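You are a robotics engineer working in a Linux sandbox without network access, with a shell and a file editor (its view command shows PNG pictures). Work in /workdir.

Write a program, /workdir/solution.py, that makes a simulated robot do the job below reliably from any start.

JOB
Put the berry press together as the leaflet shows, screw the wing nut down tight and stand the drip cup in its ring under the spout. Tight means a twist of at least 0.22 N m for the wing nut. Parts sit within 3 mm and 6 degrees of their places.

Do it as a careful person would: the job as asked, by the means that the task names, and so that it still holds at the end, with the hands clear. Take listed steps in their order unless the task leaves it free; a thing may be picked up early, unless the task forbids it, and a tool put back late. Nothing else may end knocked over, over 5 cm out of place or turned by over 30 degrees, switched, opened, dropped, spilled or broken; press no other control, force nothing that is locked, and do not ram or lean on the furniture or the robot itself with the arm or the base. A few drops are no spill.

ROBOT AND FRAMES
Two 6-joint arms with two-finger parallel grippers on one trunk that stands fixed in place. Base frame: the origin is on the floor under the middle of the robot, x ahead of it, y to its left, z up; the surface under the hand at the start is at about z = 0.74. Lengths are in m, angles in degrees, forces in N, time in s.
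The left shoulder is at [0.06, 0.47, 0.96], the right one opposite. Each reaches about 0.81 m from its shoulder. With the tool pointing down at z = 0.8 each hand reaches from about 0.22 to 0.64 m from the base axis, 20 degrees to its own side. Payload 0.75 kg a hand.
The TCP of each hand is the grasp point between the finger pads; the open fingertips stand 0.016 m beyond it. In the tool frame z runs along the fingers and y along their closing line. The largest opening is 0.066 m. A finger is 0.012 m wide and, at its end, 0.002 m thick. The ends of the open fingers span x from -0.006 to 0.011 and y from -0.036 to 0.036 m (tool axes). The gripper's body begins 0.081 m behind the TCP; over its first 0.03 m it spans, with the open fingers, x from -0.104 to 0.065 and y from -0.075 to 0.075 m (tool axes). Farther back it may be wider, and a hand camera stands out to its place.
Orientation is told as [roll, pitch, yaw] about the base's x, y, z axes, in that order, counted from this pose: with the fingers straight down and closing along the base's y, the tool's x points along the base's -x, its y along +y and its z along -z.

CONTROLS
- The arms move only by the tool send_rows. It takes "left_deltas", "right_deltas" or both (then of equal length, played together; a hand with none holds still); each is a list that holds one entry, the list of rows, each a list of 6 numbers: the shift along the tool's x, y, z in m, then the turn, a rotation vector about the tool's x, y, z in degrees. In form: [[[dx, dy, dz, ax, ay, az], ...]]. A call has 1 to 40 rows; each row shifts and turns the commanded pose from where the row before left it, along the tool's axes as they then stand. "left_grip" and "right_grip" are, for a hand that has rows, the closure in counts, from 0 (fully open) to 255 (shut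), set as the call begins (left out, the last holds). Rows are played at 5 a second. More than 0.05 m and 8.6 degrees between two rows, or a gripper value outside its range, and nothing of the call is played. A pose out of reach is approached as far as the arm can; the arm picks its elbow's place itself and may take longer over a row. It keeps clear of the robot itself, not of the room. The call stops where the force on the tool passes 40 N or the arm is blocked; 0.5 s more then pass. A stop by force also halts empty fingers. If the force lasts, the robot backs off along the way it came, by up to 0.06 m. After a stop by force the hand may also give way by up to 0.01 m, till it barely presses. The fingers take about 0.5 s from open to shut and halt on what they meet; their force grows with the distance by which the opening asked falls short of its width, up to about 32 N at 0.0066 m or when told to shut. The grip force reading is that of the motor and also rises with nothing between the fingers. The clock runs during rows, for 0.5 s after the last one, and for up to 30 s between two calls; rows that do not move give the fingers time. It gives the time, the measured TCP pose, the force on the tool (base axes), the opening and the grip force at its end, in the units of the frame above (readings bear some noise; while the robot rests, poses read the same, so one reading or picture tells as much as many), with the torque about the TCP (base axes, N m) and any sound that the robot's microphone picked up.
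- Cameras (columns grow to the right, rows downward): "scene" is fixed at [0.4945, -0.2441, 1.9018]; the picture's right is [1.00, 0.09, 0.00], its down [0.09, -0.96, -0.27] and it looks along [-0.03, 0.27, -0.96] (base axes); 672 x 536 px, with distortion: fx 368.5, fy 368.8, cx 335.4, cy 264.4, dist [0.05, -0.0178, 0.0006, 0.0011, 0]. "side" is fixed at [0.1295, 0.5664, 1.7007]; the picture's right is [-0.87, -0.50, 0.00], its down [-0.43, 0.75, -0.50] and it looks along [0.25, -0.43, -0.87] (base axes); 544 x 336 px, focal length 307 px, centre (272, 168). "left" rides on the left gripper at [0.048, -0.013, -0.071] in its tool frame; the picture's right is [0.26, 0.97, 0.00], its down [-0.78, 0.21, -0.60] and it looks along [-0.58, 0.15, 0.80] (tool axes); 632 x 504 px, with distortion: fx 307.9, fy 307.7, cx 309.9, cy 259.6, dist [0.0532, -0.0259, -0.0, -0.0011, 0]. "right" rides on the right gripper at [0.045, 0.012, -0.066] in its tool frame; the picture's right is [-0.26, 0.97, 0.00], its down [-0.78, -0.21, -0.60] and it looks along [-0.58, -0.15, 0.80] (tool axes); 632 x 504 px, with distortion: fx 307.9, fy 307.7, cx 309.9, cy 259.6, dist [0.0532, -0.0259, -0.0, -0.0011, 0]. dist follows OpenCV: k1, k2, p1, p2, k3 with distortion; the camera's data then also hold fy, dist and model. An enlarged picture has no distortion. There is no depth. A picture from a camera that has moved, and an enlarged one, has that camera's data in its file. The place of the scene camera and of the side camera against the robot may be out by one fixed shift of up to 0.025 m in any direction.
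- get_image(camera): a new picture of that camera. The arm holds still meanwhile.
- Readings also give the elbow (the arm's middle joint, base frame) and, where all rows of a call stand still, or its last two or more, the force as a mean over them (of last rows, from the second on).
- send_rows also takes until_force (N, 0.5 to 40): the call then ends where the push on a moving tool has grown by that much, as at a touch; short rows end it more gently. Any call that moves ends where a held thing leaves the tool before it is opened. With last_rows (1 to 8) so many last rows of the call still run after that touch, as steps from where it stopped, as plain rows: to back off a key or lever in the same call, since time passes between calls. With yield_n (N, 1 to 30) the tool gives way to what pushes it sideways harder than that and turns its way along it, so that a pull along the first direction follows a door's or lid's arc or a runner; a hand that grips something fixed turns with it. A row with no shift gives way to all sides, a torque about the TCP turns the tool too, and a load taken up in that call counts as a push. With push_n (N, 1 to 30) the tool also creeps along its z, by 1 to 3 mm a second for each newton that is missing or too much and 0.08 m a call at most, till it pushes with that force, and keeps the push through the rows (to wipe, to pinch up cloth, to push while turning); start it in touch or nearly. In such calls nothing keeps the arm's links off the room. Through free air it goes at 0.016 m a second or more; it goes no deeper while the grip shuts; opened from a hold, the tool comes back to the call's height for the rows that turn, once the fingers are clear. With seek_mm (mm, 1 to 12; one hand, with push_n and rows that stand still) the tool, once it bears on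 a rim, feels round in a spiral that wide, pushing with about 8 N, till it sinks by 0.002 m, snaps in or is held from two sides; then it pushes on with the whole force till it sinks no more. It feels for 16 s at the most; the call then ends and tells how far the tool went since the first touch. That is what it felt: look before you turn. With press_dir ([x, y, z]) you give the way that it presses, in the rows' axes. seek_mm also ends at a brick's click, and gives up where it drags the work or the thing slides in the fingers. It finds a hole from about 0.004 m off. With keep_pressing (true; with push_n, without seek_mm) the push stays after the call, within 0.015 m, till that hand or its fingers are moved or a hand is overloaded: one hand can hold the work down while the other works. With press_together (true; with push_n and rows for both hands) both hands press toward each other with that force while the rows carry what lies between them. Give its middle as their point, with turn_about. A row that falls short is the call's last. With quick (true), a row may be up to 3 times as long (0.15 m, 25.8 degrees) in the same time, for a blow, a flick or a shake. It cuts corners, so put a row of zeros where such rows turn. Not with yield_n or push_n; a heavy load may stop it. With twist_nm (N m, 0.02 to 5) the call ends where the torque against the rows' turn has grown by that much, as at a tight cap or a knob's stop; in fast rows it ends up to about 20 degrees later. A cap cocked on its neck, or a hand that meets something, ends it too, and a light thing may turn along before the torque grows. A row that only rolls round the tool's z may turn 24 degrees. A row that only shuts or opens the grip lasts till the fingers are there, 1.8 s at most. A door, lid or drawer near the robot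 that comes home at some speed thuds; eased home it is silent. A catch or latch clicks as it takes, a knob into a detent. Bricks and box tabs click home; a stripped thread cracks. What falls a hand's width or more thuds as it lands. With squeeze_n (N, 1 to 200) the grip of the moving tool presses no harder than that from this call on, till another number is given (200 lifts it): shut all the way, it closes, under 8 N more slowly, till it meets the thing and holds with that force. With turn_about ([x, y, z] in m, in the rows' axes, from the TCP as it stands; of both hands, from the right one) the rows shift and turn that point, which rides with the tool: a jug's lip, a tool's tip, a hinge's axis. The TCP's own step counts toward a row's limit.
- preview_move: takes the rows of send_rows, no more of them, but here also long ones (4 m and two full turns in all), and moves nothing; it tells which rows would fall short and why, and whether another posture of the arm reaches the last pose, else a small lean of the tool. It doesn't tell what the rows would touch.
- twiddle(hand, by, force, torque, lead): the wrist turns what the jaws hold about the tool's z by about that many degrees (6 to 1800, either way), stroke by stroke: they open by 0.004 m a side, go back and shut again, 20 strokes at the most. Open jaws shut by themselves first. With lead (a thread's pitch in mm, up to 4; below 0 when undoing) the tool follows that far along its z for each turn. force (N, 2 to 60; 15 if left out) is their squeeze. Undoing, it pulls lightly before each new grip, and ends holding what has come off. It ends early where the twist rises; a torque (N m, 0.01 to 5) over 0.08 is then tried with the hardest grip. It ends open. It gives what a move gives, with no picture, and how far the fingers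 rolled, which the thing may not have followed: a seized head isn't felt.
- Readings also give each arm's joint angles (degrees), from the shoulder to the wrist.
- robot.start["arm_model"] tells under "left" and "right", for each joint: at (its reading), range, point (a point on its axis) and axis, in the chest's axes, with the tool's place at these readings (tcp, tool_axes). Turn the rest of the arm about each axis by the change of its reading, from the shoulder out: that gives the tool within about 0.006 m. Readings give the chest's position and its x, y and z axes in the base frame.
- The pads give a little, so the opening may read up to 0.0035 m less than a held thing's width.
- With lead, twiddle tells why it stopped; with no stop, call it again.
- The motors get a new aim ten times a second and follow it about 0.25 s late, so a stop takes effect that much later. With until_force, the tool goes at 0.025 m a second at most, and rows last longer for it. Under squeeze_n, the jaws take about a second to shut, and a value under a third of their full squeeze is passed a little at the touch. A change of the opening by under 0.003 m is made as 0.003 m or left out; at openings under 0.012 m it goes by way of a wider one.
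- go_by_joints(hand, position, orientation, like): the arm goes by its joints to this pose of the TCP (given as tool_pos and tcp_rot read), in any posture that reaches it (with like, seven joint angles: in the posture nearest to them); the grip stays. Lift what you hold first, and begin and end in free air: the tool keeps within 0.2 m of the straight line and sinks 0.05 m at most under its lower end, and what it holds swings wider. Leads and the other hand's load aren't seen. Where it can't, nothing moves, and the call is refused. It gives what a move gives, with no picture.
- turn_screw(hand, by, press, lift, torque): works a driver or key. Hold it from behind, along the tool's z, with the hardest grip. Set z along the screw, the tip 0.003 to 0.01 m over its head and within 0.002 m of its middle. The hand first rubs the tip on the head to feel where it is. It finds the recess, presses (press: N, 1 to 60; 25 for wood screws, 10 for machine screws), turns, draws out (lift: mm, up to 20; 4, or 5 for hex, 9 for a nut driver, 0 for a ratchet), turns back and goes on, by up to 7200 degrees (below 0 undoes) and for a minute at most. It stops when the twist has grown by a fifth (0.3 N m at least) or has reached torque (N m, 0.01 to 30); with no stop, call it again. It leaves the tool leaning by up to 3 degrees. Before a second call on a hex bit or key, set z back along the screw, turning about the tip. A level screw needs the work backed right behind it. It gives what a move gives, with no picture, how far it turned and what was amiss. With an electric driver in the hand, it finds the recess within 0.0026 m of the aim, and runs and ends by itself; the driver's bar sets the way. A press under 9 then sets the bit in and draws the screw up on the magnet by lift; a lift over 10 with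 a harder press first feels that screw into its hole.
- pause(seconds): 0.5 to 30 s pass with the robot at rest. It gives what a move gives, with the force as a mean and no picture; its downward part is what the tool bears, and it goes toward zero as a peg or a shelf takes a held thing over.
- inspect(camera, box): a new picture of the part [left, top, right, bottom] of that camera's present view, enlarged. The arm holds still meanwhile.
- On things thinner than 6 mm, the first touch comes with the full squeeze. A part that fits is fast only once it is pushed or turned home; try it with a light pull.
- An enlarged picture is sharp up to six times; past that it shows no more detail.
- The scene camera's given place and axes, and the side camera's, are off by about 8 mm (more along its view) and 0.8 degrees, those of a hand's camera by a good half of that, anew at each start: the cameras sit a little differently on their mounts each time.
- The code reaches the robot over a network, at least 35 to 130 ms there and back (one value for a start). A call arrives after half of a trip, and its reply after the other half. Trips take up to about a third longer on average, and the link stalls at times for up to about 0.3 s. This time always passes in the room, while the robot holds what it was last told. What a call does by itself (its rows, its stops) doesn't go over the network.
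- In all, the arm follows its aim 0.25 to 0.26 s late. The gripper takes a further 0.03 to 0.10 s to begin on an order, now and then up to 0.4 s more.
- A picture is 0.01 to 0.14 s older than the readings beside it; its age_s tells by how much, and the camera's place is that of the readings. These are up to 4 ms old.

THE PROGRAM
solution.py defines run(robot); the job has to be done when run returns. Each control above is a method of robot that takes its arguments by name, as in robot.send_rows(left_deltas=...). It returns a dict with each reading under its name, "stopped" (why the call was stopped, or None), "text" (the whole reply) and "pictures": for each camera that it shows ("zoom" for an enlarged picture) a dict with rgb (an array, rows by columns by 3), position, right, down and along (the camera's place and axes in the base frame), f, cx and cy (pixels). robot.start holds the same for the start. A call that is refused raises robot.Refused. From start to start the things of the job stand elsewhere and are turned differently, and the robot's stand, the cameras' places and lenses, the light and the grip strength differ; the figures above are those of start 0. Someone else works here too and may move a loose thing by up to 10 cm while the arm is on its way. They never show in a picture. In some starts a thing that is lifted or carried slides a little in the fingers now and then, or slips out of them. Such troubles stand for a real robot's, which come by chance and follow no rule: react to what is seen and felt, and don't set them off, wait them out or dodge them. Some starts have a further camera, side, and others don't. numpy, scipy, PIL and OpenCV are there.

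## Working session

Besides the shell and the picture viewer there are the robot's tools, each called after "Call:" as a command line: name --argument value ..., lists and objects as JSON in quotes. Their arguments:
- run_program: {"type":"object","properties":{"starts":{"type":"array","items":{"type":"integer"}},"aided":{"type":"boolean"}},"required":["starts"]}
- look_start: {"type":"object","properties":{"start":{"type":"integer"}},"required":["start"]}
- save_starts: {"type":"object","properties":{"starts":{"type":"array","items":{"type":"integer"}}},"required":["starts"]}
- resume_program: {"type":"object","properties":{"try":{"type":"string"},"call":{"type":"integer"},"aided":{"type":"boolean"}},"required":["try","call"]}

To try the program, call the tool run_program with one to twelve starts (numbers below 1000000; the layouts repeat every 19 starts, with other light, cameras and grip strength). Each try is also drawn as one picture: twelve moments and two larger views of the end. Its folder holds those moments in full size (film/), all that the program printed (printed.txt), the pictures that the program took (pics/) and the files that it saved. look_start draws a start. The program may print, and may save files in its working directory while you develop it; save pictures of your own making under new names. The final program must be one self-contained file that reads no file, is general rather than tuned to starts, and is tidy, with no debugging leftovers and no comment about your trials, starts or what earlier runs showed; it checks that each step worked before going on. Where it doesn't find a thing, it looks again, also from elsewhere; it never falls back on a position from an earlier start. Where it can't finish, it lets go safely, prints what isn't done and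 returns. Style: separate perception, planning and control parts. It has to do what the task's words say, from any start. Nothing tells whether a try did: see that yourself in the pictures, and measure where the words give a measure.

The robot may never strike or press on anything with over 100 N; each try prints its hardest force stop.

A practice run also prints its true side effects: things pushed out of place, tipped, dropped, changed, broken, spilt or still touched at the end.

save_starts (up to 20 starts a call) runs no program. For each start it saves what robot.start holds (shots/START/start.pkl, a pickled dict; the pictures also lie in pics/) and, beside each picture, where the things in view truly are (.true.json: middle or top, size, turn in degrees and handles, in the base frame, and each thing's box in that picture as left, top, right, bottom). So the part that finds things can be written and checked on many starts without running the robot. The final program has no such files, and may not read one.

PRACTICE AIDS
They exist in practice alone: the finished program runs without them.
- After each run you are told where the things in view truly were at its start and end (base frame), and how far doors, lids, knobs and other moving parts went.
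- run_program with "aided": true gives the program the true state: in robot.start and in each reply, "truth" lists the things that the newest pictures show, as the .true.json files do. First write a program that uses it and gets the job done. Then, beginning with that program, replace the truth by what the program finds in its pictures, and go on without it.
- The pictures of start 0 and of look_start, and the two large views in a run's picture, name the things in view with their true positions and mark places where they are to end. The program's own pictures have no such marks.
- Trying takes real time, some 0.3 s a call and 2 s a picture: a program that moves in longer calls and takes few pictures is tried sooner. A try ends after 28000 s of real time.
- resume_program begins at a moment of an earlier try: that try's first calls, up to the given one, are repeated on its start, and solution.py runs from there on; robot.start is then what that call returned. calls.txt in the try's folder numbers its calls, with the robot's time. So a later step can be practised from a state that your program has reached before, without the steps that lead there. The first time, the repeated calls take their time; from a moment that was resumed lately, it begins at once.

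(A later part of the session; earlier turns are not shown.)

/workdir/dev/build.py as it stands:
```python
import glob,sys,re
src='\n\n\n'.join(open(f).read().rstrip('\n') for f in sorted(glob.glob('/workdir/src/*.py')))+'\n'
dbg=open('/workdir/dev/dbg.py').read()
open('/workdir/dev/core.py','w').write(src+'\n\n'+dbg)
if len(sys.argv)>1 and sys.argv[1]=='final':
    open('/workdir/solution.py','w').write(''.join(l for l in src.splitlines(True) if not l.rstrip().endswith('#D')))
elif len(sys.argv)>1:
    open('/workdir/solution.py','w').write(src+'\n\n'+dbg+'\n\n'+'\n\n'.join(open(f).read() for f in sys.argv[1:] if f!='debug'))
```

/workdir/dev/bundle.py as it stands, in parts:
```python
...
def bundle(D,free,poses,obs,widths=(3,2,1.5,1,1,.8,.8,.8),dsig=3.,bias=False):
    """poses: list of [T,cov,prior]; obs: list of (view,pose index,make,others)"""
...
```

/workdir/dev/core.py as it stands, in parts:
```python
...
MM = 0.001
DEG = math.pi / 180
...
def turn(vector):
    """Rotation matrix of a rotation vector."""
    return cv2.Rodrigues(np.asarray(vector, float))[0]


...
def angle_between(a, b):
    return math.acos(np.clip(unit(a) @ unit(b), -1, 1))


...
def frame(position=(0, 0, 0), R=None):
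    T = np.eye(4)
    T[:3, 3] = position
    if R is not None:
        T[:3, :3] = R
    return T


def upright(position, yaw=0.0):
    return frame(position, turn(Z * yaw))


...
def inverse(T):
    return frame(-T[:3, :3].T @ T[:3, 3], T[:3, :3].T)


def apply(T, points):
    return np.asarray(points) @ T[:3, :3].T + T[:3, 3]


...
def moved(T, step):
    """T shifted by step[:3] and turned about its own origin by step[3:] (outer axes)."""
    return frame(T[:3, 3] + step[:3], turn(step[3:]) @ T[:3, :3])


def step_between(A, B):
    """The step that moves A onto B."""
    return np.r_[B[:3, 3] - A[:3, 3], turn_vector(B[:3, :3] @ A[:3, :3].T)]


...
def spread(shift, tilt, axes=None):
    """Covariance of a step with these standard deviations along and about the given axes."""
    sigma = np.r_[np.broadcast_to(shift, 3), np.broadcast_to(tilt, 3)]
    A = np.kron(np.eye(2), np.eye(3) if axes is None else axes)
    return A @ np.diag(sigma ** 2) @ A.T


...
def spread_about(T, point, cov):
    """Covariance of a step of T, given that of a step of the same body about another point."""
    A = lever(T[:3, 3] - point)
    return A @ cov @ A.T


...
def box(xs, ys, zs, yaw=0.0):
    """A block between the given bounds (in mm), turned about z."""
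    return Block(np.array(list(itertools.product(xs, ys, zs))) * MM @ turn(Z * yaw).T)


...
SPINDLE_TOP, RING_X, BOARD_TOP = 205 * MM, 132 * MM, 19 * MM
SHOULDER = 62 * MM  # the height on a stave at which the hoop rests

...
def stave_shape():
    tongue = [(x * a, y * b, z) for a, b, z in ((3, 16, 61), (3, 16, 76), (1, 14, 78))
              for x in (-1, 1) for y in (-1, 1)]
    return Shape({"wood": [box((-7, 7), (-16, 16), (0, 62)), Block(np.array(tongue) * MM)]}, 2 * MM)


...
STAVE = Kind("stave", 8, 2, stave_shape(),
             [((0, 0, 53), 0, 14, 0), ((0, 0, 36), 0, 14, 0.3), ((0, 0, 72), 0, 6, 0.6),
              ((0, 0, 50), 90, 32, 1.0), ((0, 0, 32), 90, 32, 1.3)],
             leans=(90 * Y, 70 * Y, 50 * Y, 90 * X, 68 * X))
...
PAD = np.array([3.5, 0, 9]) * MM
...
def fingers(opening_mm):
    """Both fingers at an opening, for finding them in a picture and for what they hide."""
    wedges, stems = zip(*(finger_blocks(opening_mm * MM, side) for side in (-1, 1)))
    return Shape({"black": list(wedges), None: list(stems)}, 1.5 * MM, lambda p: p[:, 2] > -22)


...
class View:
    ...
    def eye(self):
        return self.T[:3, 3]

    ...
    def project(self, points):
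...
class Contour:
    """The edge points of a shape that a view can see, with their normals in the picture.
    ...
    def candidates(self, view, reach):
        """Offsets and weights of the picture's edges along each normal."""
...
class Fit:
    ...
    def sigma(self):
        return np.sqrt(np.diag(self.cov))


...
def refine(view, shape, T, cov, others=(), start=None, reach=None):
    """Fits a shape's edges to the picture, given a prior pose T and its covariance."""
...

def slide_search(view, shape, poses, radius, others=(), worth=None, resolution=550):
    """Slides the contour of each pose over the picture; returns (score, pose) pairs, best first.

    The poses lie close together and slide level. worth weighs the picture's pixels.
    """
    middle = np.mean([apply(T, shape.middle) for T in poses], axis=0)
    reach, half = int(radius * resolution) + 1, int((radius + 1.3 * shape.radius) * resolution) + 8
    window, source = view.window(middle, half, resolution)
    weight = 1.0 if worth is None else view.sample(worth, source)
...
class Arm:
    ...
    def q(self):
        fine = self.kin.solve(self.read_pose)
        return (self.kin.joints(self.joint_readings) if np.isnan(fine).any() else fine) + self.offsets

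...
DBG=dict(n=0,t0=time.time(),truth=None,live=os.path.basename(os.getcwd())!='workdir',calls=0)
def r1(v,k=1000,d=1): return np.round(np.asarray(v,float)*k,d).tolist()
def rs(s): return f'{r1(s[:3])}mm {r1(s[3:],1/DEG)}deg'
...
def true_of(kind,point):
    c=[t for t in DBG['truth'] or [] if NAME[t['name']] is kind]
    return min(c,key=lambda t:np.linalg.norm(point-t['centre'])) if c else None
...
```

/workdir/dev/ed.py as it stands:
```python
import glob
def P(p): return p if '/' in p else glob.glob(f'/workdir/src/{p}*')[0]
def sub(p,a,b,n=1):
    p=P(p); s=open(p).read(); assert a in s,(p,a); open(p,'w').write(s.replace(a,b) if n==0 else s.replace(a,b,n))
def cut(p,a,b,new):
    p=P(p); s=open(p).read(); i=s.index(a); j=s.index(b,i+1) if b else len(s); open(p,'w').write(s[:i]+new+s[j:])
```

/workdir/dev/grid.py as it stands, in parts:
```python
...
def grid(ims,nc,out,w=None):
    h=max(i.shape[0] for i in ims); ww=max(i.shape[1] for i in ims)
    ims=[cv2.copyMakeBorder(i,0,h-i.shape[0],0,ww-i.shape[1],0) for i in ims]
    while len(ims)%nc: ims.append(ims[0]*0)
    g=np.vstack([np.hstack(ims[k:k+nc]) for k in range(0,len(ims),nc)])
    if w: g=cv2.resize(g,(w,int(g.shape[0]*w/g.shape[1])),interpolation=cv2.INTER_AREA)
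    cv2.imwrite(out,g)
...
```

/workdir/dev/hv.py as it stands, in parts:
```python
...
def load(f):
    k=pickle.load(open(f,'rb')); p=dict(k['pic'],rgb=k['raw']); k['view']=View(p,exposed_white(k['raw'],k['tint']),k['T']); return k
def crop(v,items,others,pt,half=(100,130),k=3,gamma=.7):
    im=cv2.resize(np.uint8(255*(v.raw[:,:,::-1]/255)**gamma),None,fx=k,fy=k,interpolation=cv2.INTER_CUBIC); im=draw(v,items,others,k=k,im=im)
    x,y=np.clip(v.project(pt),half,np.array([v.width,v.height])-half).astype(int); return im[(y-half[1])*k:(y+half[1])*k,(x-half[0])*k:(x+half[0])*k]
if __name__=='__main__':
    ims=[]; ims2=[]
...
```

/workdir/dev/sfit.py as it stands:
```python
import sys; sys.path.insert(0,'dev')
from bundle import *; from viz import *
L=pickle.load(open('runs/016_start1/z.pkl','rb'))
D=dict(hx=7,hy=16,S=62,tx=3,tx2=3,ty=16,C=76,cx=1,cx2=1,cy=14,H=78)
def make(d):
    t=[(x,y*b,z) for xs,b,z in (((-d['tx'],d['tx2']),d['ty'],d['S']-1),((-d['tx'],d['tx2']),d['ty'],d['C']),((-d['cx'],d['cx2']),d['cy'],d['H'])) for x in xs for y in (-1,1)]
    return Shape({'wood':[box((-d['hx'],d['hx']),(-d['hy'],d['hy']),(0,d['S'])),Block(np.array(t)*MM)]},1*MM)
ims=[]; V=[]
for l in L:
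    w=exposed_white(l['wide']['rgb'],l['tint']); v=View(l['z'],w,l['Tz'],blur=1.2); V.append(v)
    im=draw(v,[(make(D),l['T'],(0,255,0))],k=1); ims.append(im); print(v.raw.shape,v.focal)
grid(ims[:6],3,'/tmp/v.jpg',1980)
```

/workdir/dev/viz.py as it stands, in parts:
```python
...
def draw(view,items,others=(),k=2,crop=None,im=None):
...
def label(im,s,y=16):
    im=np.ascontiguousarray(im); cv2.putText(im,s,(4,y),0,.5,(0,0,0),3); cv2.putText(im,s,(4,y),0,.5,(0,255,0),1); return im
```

View /tmp/v.jpg

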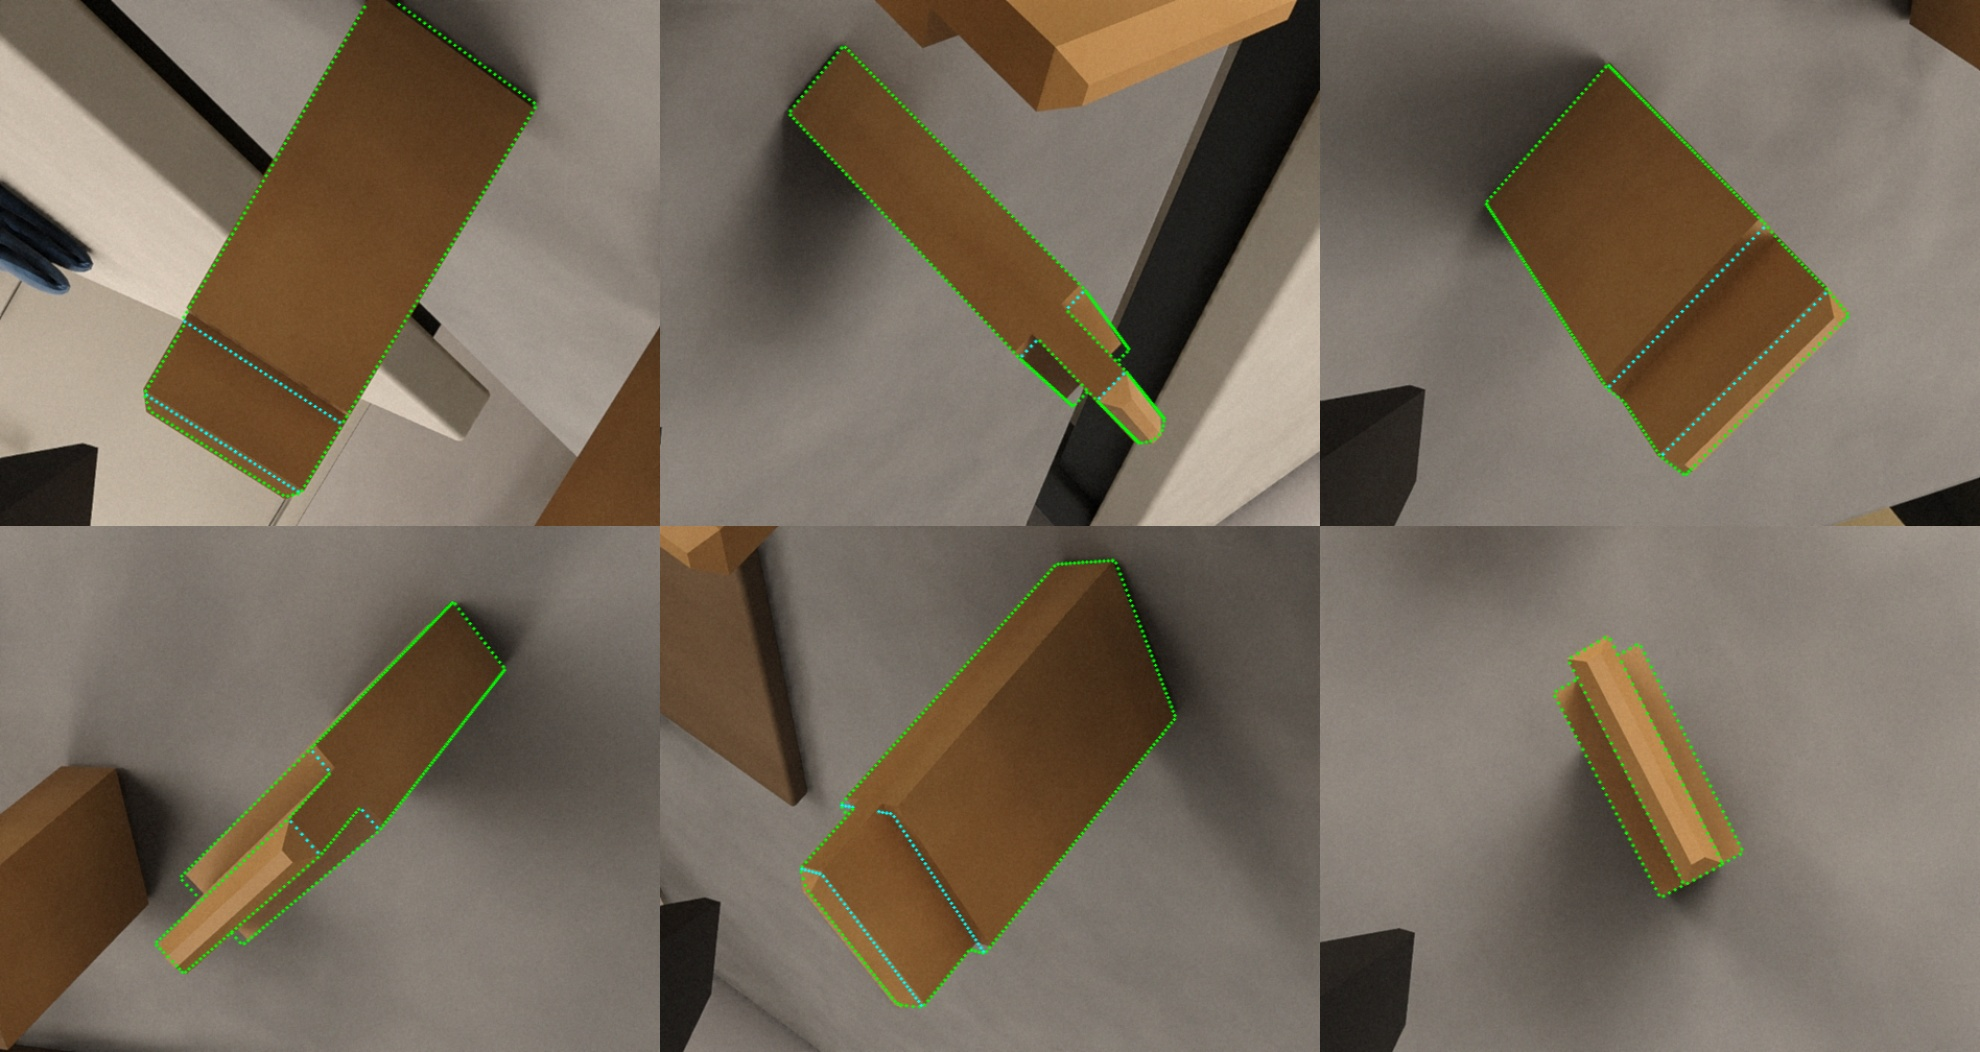

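```bash
cd /workdir; cat >> dev/sfit.py <<'E'
poses=[[l['T'],spread(3*MM,2*DEG),l['T']] for l in L]; obs=[(v,i,make,()) for i,v in enumerate(V)]
D.update(S=61,C=75)
D=bundle(D,['S','tx','tx2','C','cx','cx2','cy','hx','hy','ty'],poses,obs,(5,4,3,2,2,1.5,1.5,1,1))
for p,l in zip(poses,L): print(rs(step_between(l['T'],p[0])),r1(p[0][:3,3]),round(angle_between(p[0][:3,2],Z)/DEG,1))
grid([draw(v,[(make(D),p[0],(0,255,0))],k=1) for v,p in zip(V,poses)][1:7],3,'/tmp/v.jpg',1980)
E
python3 dev/sfit.py | tail -8
```

```text
0.86 S=59.74(0.02) tx=3.18(0.01) tx2=3.15(0.01) C=74.99(0.02) cx=1.18(0.05) cx2=1.04(0.04) cy=14.15(0.03) hx=7.07(0.01) hy=16.18(0.01) ty=16.15(0.02)
[-0.5, 1.0, 0.4]mm [1.6, 1.0, -0.6]deg [472.0, 526.6, 744.1] 0.8
[-0.5, -0.4, 0.3]mm [-0.8, 1.1, -0.4]deg [475.8, 527.4, 742.4] 1.0
[0.1, -0.4, 0.5]mm [-0.3, -0.1, 0.3]deg [471.4, 523.9, 741.7] 0.4
[-0.3, -0.2, -0.2]mm [0.3, -0.1, 0.3]deg [472.6, 520.6, 742.0] 0.1
[0.1, -0.1, 0.1]mm [0.3, 0.9, 0.0]deg [477.8, 518.1, 741.8] 0.9
[-0.4, -0.5, 0.4]mm [-0.3, 0.3, 0.2]deg [472.7, 522.3, 742.0] 0.5
[-0.4, -1.3, -1.3]mm [1.6, -0.4, -0.7]deg [473.7, 517.4, 743.4] 0.9
```

View /tmp/v.jpg

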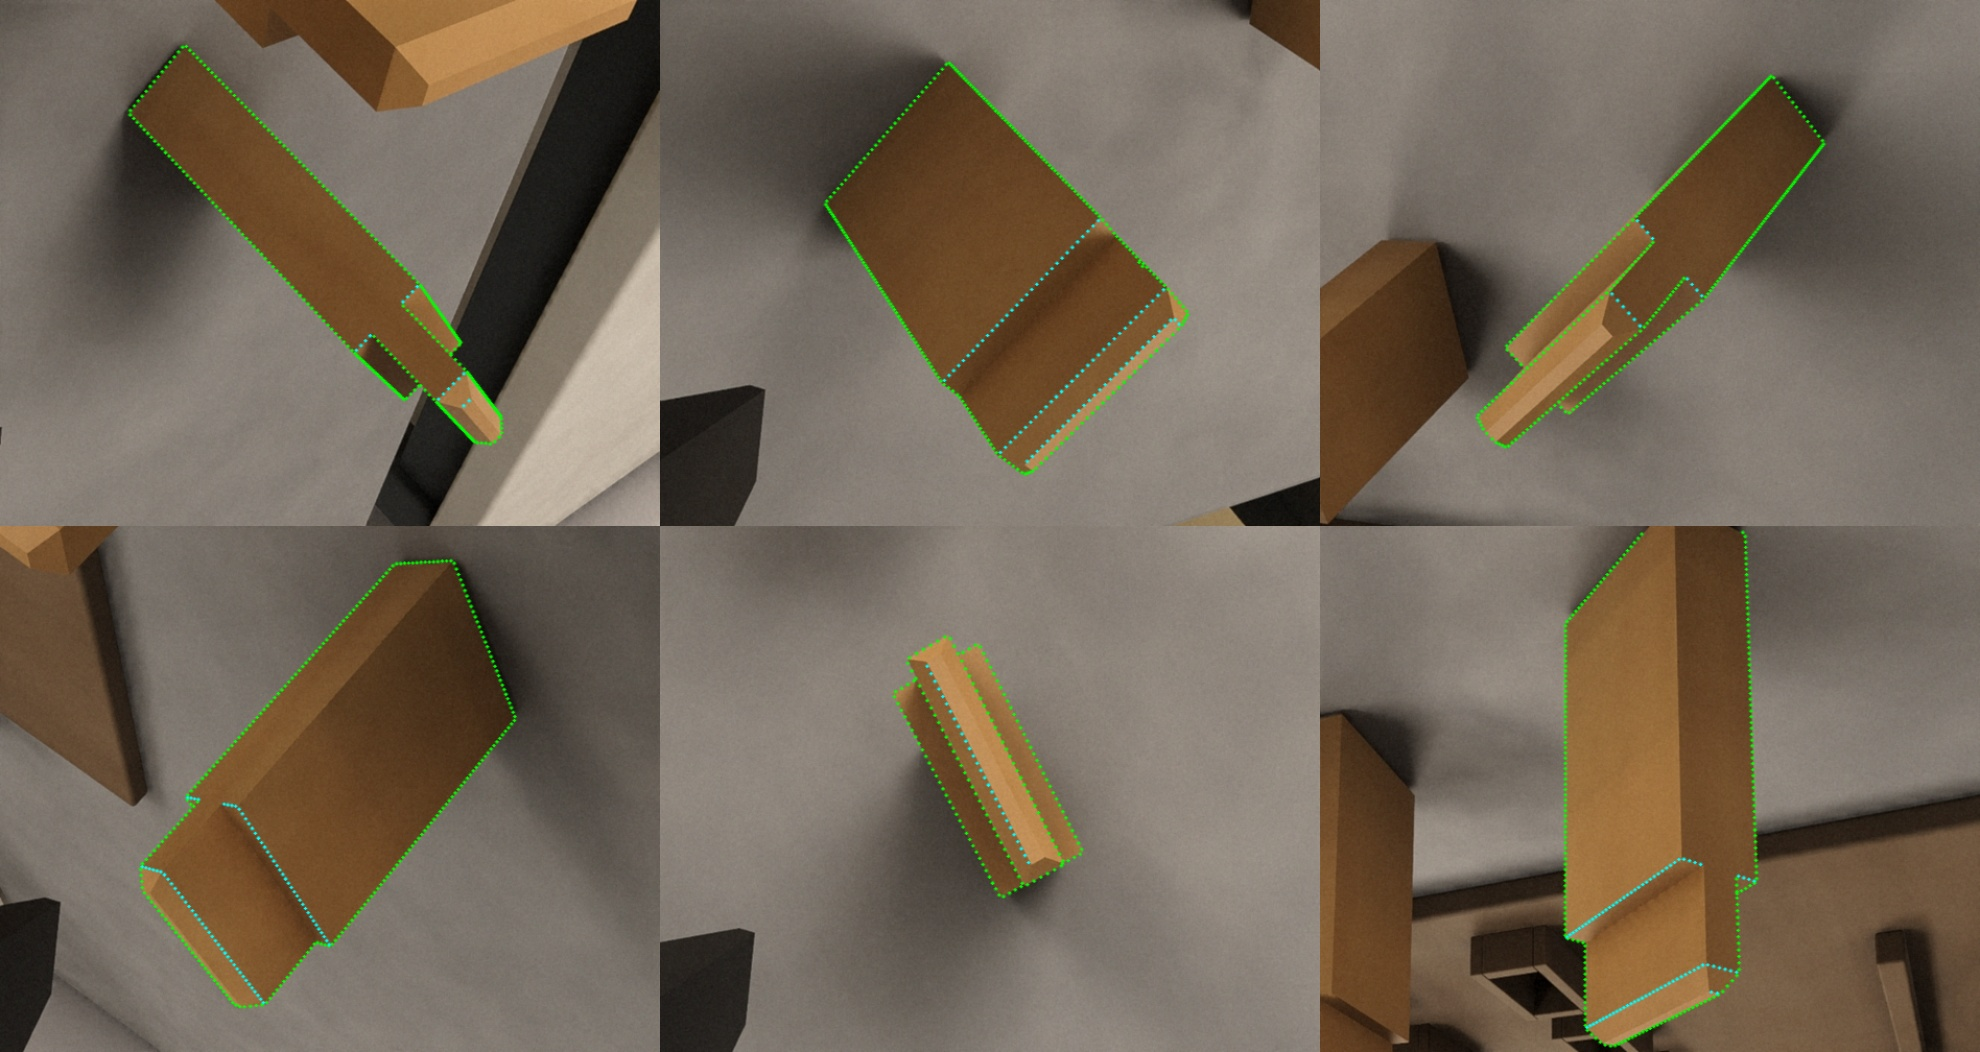

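```bash
cd /workdir; python3 - <<'E'
import sys; sys.path.insert(0,'/workdir/dev')
from ed import *
sub('20','((3, 16, 61), (3, 16, 76), (1, 14, 78))','((3.1, 16, 59), (3.1, 16, 75), (1.1, 14, 78))')
sub('20','box((-7, 7), (-16, 16), (0, 62))','box((-7, 7), (-16, 16), (0, 60))')
sub('20','SHOULDER = 62 * MM','SHOULDER = 60 * MM')
sub('20','((0, 0, 53), 0, 14, 0)','((0, 0, 52), 0, 14, 0)')
E
python3 dev/build.py; cat > dev/t.py <<'E'
import sys; sys.path.insert(0,'dev')
from hv import *
ims=[]; rnd=np.random.default_rng(1)
for f in ['k0076_hover','k0079_low','k0084_seated','k0104_hover','k0107_low','k0112_sought']:
    k=load(f'runs/015_start1/{f}.pkl'); v=k['view']; DBG['truth']=k['truth']; t=true_of(STAVE,apply(k['P'],STAVE.shape.middle))
    Pt=upright([.439,.019,.738],-90*DEG); mid=apply(k['press']@inverse(Pt),t['centre']); R=k['press'][:3,:3]@turn(Z*(t['yaw']+90)*DEG)
    T0=frame(mid-R@STAVE.shape.middle,R); oth=[(fingers(13),k['pose'])]; print(f,t['tilt'])
    for j in range(4):
        T=moved(T0,np.r_[rnd.normal(0,1.5*MM,3),0,0,0]*(j>0))
        cov=spread_about(T,apply(k['pose'],PAD),spread((2.5*MM,1*MM,2.5*MM),(1*DEG,2*DEG,1*DEG),k['pose'][:3,:3]))
        fit=refine(v,STAVE.shape,T,cov,oth); fit=refine(v,STAVE.shape,T,cov,oth,fit.T,reach=6)
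        print('  ',round(fit.quality,2),rs(step_between(np.eye(4),inverse(T0)@fit.T)),r1(fit.sigma()[:3],d=2))
        if j==0: ims.append(crop(v,[(STAVE.shape,fit.T,(0,255,0))],oth,mid))
grid(ims,3,'/tmp/v.jpg')
E
python3 dev/t.py
```

```text
k0076_hover 0
   0.72 [0.3, -0.5, -1.7]mm [0.1, 0.5, 0.4]deg [0.26, 0.74, 0.3]
   0.33 [-2.1, -2.3, -4.8]mm [-0.9, -0.1, 0.7]deg [0.38, 0.9, 0.53]
   0.72 [0.3, -0.5, -1.7]mm [0.1, 0.5, 0.3]deg [0.26, 0.74, 0.3]
   0.72 [0.4, -0.5, -1.6]mm [0.1, 0.5, 0.4]deg [0.26, 0.74, 0.3]
k0079_low 1
   0.71 [-0.3, -1.4, -1.6]mm [-1.2, 1.3, 0.5]deg [0.26, 0.72, 0.28]
   0.71 [-0.2, -1.4, -1.6]mm [-1.2, 1.2, 0.5]deg [0.26, 0.72, 0.28]
   0.71 [-0.3, -1.4, -1.6]mm [-1.2, 1.3, 0.5]deg [0.26, 0.72, 0.28]
   0.71 [-0.3, -1.3, -1.6]mm [-1.1, 1.3, 0.4]deg [0.26, 0.72, 0.28]
k0084_seated 2
   0.76 [-0.5, -2.0, -1.0]mm [-1.0, 1.6, -0.3]deg [0.26, 0.71, 0.27]
   0.75 [-0.5, -2.0, -1.0]mm [-1.0, 1.6, -0.3]deg [0.26, 0.71, 0.28]
   0.76 [-0.4, -2.0, -1.0]mm [-1.1, 1.5, -0.3]deg [0.26, 0.71, 0.27]
   0.75 [-0.4, -2.0, -0.9]mm [-1.0, 1.5, -0.3]deg [0.26, 0.71, 0.28]
k0104_hover 3
   0.78 [-1.2, 1.1, -1.3]mm [3.1, 0.2, -0.5]deg [0.17, 0.13, 0.23]
   0.78 [-1.2, 1.0, -1.3]mm [3.2, 0.2, -0.5]deg [0.17, 0.13, 0.23]
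   0.78 [-1.2, 1.1, -1.3]mm [3.1, 0.2, -0.5]deg [0.17, 0.13, 0.23]
   0.78 [-1.2, 1.0, -1.3]mm [3.2, 0.2, -0.5]deg [0.17, 0.13, 0.23]
k0107_low 6
   0.68 [0.5, 5.6, 8.1]mm [-1.3, -0.2, -1.3]deg [0.18, 0.13, 0.37]
   0.61 [0.4, 6.0, 2.5]mm [-0.5, -0.4, -2.3]deg [0.31, 0.23, 0.27]
   0.66 [-0.4, 2.6, -0.2]mm [4.1, -1.3, -0.6]deg [0.17, 0.13, 0.27]
   0.67 [-0.4, 2.6, -0.2]mm [4.1, -1.3, -0.6]deg [0.17, 0.13, 0.27]
k0112_sought 1
   0.58 [0.6, 3.8, 0.4]mm [3.2, -1.0, -1.0]deg [0.31, 0.23, 0.25]
   0.64 [1.0, 3.2, 5.7]mm [-1.3, 0.1, 0.8]deg [0.27, 0.19, 0.35]
   0.57 [0.7, 4.0, 1.0]mm [2.8, -1.0, -1.0]deg [0.29, 0.21, 0.29]
   0.54 [1.2, 4.7, 2.9]mm [1.7, -0.7, -0.1]deg [0.29, 0.2, 0.36]
```

View /tmp/v.jpg

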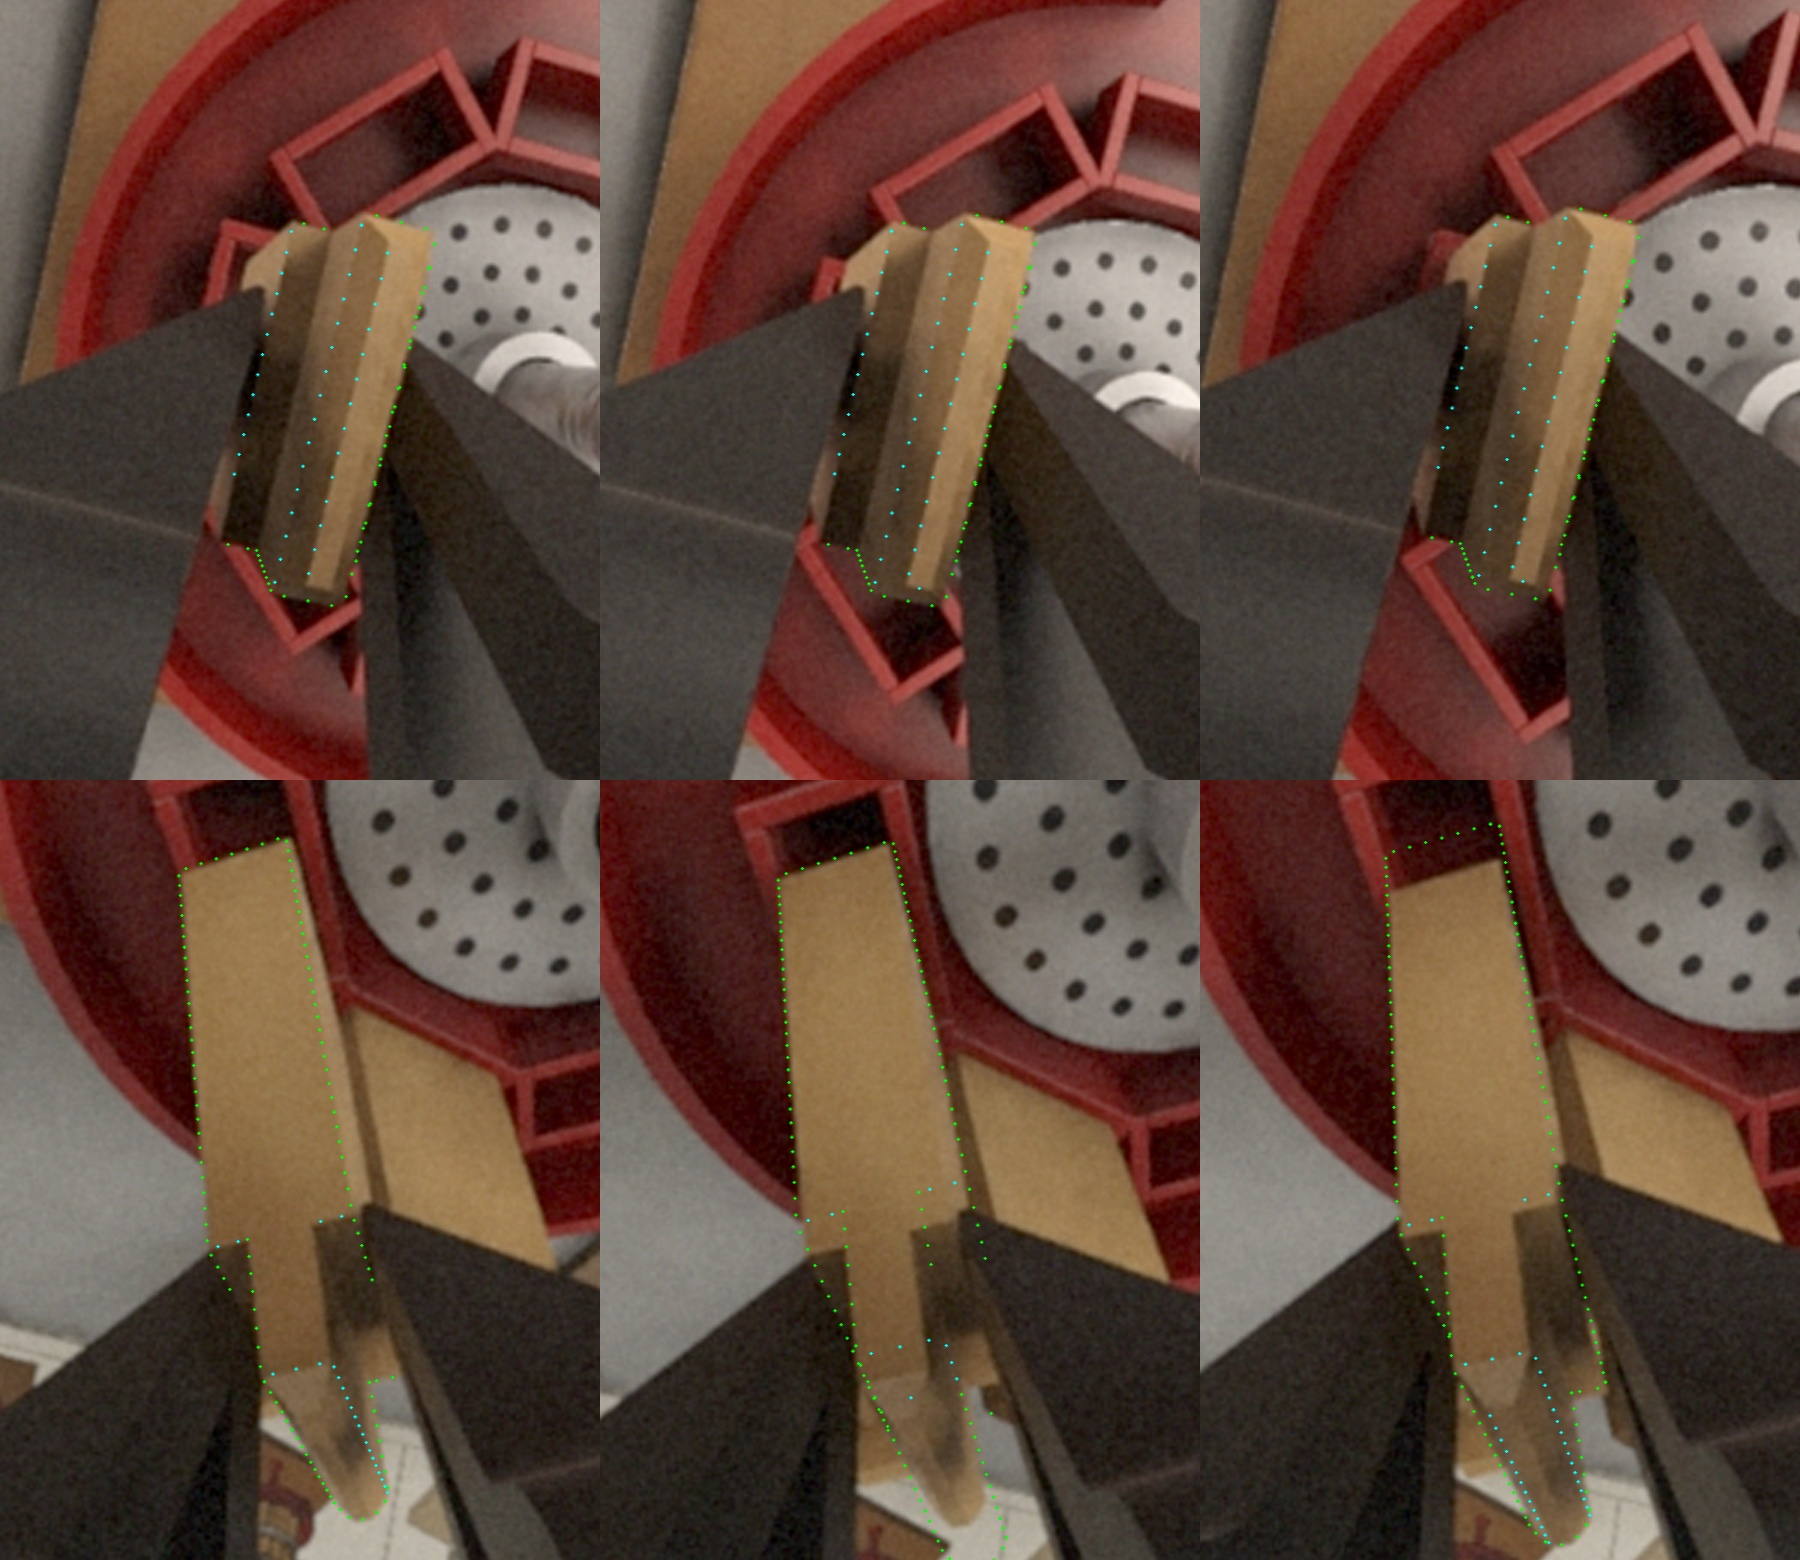

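```bash
cd /workdir; python3 - <<'E'
import sys; sys.path.insert(0,'/workdir/dev')
from ed import *
sub('30','def slide_search','''def thorough_fit(view, shape, T, cov, others=(), start=None, reach=None, hops=12):
    """Refines a pose, then hops along the directions that the picture pins down least, in case a better fit lies there."""
    random, information = np.random.default_rng(0), np.linalg.inv(cov)

    def rated(fit):
        away = step_between(T, fit.T)
        fit.merit -= 0.002 * away @ information @ away
        return fit

    best = rated(refine(view, shape, T, cov, others, start, reach))
    for hop in range(hops):
        loose = np.linalg.inv(0.5 * information + np.linalg.inv(best.cov) / (100, 400, 1600)[hop % 3])
        step = np.linalg.cholesky(loose) @ random.standard_normal(6) * (hop < hops - 1)
        fit = rated(refine(view, shape, T, cov, others, moved(best.T, step), 7))
        best = fit if fit.merit > best.merit else best
    return best


def slide_search''')
E
python3 dev/build.py; cat > dev/t.py <<'E'
import sys; sys.path.insert(0,'dev')
from hv import *
ims=[]; rnd=np.random.default_rng(1)
for f in ['k0076_hover','k0079_low','k0084_seated','k0104_hover','k0107_low','k0112_sought']:
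    k=load(f'runs/015_start1/{f}.pkl'); v=k['view']; DBG['truth']=k['truth']; t=true_of(STAVE,apply(k['P'],STAVE.shape.middle))
    Pt=upright([.439,.019,.738],-90*DEG); mid=apply(k['press']@inverse(Pt),t['centre']); R=k['press'][:3,:3]@turn(Z*(t['yaw']+90)*DEG)
    T0=frame(mid-R@STAVE.shape.middle,R); oth=[(fingers(13),k['pose'])]; print(f,t['tilt'])
    for j in range(5):
        T=moved(T0,np.r_[k['pose'][:3,:3]@(rnd.normal(0,MM,3)*[3,.7,3]),0,0,0]*(j>0)); t0=time.time()
        cov=spread_about(T,apply(k['pose'],PAD),spread((3*MM,1*MM,3*MM),(1*DEG,3*DEG,1*DEG),k['pose'][:3,:3]))
        fit=thorough_fit(v,STAVE.shape,T,cov,oth)
        print('  ',round(fit.quality,2),round(fit.merit,2),rs(step_between(np.eye(4),inverse(T0)@fit.T)),r1(fit.sigma()[:3],d=2),round(time.time()-t0,2))
E
OMP_NUM_THREADS=1 python3 dev/t.py
```

```text
k0076_hover 0
   0.73 0.72 [0.3, -0.7, -1.7]mm [-0.1, 0.6, 0.3]deg [0.26, 0.75, 0.28] 0.16
   0.72 0.71 [0.2, -1.3, -1.9]mm [-0.6, 0.6, 0.4]deg [0.29, 1.04, 0.44] 0.15
   0.72 0.71 [0.3, -0.5, -1.7]mm [0.1, 0.5, 0.3]deg [0.26, 0.76, 0.3] 0.15
   0.73 0.73 [0.3, -0.8, -1.7]mm [-0.1, 0.6, 0.3]deg [0.26, 0.75, 0.28] 0.15
   0.73 0.72 [0.3, -0.6, -1.7]mm [-0.0, 0.6, 0.3]deg [0.26, 0.74, 0.28] 0.15
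k0079_low 1
   0.71 0.71 [-0.3, -1.5, -1.6]mm [-1.3, 1.3, 0.5]deg [0.26, 0.73, 0.28] 0.15
   0.71 0.71 [-0.3, -1.4, -1.6]mm [-1.2, 1.3, 0.5]deg [0.26, 0.74, 0.28] 0.15
   0.72 0.71 [-0.3, -1.6, -2.0]mm [-1.3, 1.2, 0.5]deg [0.21, 0.77, 0.39] 0.15
   0.71 0.69 [-0.2, -1.3, -1.6]mm [-1.1, 1.2, 0.4]deg [0.26, 0.74, 0.28] 0.15
   0.71 0.71 [-0.3, -1.5, -1.6]mm [-1.3, 1.3, 0.5]deg [0.26, 0.74, 0.28] 0.13
k0084_seated 2
   0.76 0.75 [-0.5, -2.1, -1.1]mm [-1.1, 1.6, -0.3]deg [0.26, 0.73, 0.27] 0.18
   0.75 0.74 [-0.5, -2.2, -1.1]mm [-1.2, 1.6, -0.2]deg [0.26, 0.73, 0.27] 0.21
   0.76 0.75 [-0.5, -2.0, -1.0]mm [-1.1, 1.6, -0.3]deg [0.26, 0.73, 0.27] 0.18
   0.76 0.75 [-0.5, -2.1, -1.0]mm [-1.1, 1.6, -0.3]deg [0.26, 0.73, 0.27] 0.11
   0.76 0.75 [-0.5, -2.1, -1.0]mm [-1.1, 1.6, -0.3]deg [0.26, 0.73, 0.27] 0.1
k0104_hover 3
   0.78 0.78 [-1.2, 1.0, -1.3]mm [3.2, 0.2, -0.5]deg [0.17, 0.13, 0.23] 0.13
   0.8 0.79 [-1.2, 1.1, -1.3]mm [3.2, 0.2, -0.5]deg [0.17, 0.13, 0.23] 0.13
   0.78 0.77 [-1.2, 1.0, -1.3]mm [3.2, 0.2, -0.5]deg [0.17, 0.13, 0.23] 0.13
   0.78 0.77 [-1.2, 1.0, -1.3]mm [3.2, 0.2, -0.5]deg [0.17, 0.13, 0.23] 0.13
   0.8 0.79 [-1.2, 1.0, -1.3]mm [3.2, 0.2, -0.5]deg [0.17, 0.13, 0.23] 0.13
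k0107_low 6
   0.68 0.65 [0.6, 5.7, 8.2]mm [-1.3, -0.2, -1.1]deg [0.17, 0.12, 0.34] 0.14
   0.66 0.63 [0.8, 6.4, 9.5]mm [-0.0, -0.3, -0.3]deg [0.19, 0.13, 0.36] 0.13
   0.67 0.66 [0.9, 6.4, 9.7]mm [-0.2, -0.3, -0.2]deg [0.19, 0.13, 0.37] 0.13
   0.68 0.66 [0.6, 5.7, 8.3]mm [-1.4, -0.2, -1.1]deg [0.17, 0.12, 0.34] 0.13
   0.66 0.62 [0.7, 5.9, 8.5]mm [-0.9, -0.2, -0.6]deg [0.18, 0.12, 0.33] 0.13
k0112_sought 1
   0.67 0.64 [0.8, 2.1, 7.1]mm [-3.1, 0.6, 1.0]deg [0.18, 0.13, 0.35] 0.14
   0.64 0.64 [-0.8, -1.3, -1.4]mm [1.5, -0.3, -0.2]deg [0.19, 0.13, 0.24] 0.15
   0.66 0.65 [-0.8, -1.3, -1.4]mm [1.5, -0.3, -0.2]deg [0.19, 0.13, 0.25] 0.15
   0.66 0.64 [0.8, 2.1, 7.2]mm [-3.1, 0.6, 1.0]deg [0.18, 0.13, 0.35] 0.14
   0.67 0.64 [0.8, 2.1, 7.1]mm [-3.1, 0.6, 1.0]deg [0.18, 0.13, 0.35] 0.14
```

```bash
cd /workdir; cat >> dev/hv.py <<'E'
def found_img(v,shape,T,oth,pt,half=(70,130),k=4,gamma=.7):
    im=cv2.resize(np.uint8(255*(v.raw[:,:,::-1]/255)**gamma),None,fx=k,fy=k,interpolation=cv2.INTER_CUBIC)
    c=Contour(v,shape,T,oth); off,w=c.candidates(v,4); f=np.minimum((w*(abs(off)<1.2)).max(1)/.4,1)
    for p,x in zip(c.pixels,f): q=(p+.5)*k-.5; cv2.circle(im,(int(q[0]*8),int(q[1]*8)),20,(0,int(255*x),int(255*(1-x))),-1,cv2.LINE_AA,3)
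    x,y=np.clip(v.project(pt),half,np.array([v.width,v.height])-half).astype(int); return label(im[(y-half[1])*k:(y+half[1])*k,(x-half[0])*k:(x+half[0])*k],f'{f.mean():.2f}')
E
python3 - <<'E'
s=open('/workdir/dev/hv.py').read(); i=s.index("if __name__"); j=s.index("def found_img"); open('/workdir/dev/hv.py','w').write(s[:i]+s[j:])
E
cat > dev/t.py <<'E'
import sys; sys.path.insert(0,'dev')
from hv import *
ims=[]
for f,st in [('k0107_low',[-.4,2.6,-.2,4.1,-1.3,-.6]),('k0107_low',[0.6, 5.7, 8.2,-1.3, -0.2, -1.1]),('k0112_sought',[-0.8, -1.3, -1.4,1.5, -0.3, -0.2]),('k0076_hover',[0.3, -0.7, -1.7,-0.1, 0.6, 0.3])]:
    k=load(f'runs/015_start1/{f}.pkl'); v=k['view']; DBG['truth']=k['truth']; t=true_of(STAVE,apply(k['P'],STAVE.shape.middle))
    Pt=upright([.439,.019,.738],-90*DEG); mid=apply(k['press']@inverse(Pt),t['centre']); R=k['press'][:3,:3]@turn(Z*(t['yaw']+90)*DEG)
    T0=frame(mid-R@STAVE.shape.middle,R); oth=[(fingers(13),k['pose'])]
    T=T0@moved(np.eye(4),np.r_[np.array(st[:3])*MM,np.array(st[3:])*DEG])
    cov=spread_about(T,apply(k['pose'],PAD),spread((3*MM,1*MM,3*MM),(1*DEG,3*DEG,1*DEG),k['pose'][:3,:3]))
    fit=refine(v,STAVE.shape,T,cov,oth,reach=5); print(rs(step_between(np.eye(4),inverse(T0)@fit.T)))
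    ims.append(found_img(v,STAVE.shape,fit.T,oth,mid,half=(60,135)))
grid(ims,4,'/tmp/v.jpg')
E
OMP_NUM_THREADS=1 python3 dev/t.py
```

```text
[-0.4, 2.6, -0.9]mm [6.3, -1.6, -0.1]deg
[0.4, 5.9, 8.8]mm [-1.6, -0.1, -1.5]deg
[-0.8, -1.3, -1.5]mm [1.5, -0.3, -0.2]deg
[0.3, -0.6, -1.7]mm [0.0, 0.5, 0.4]deg
```

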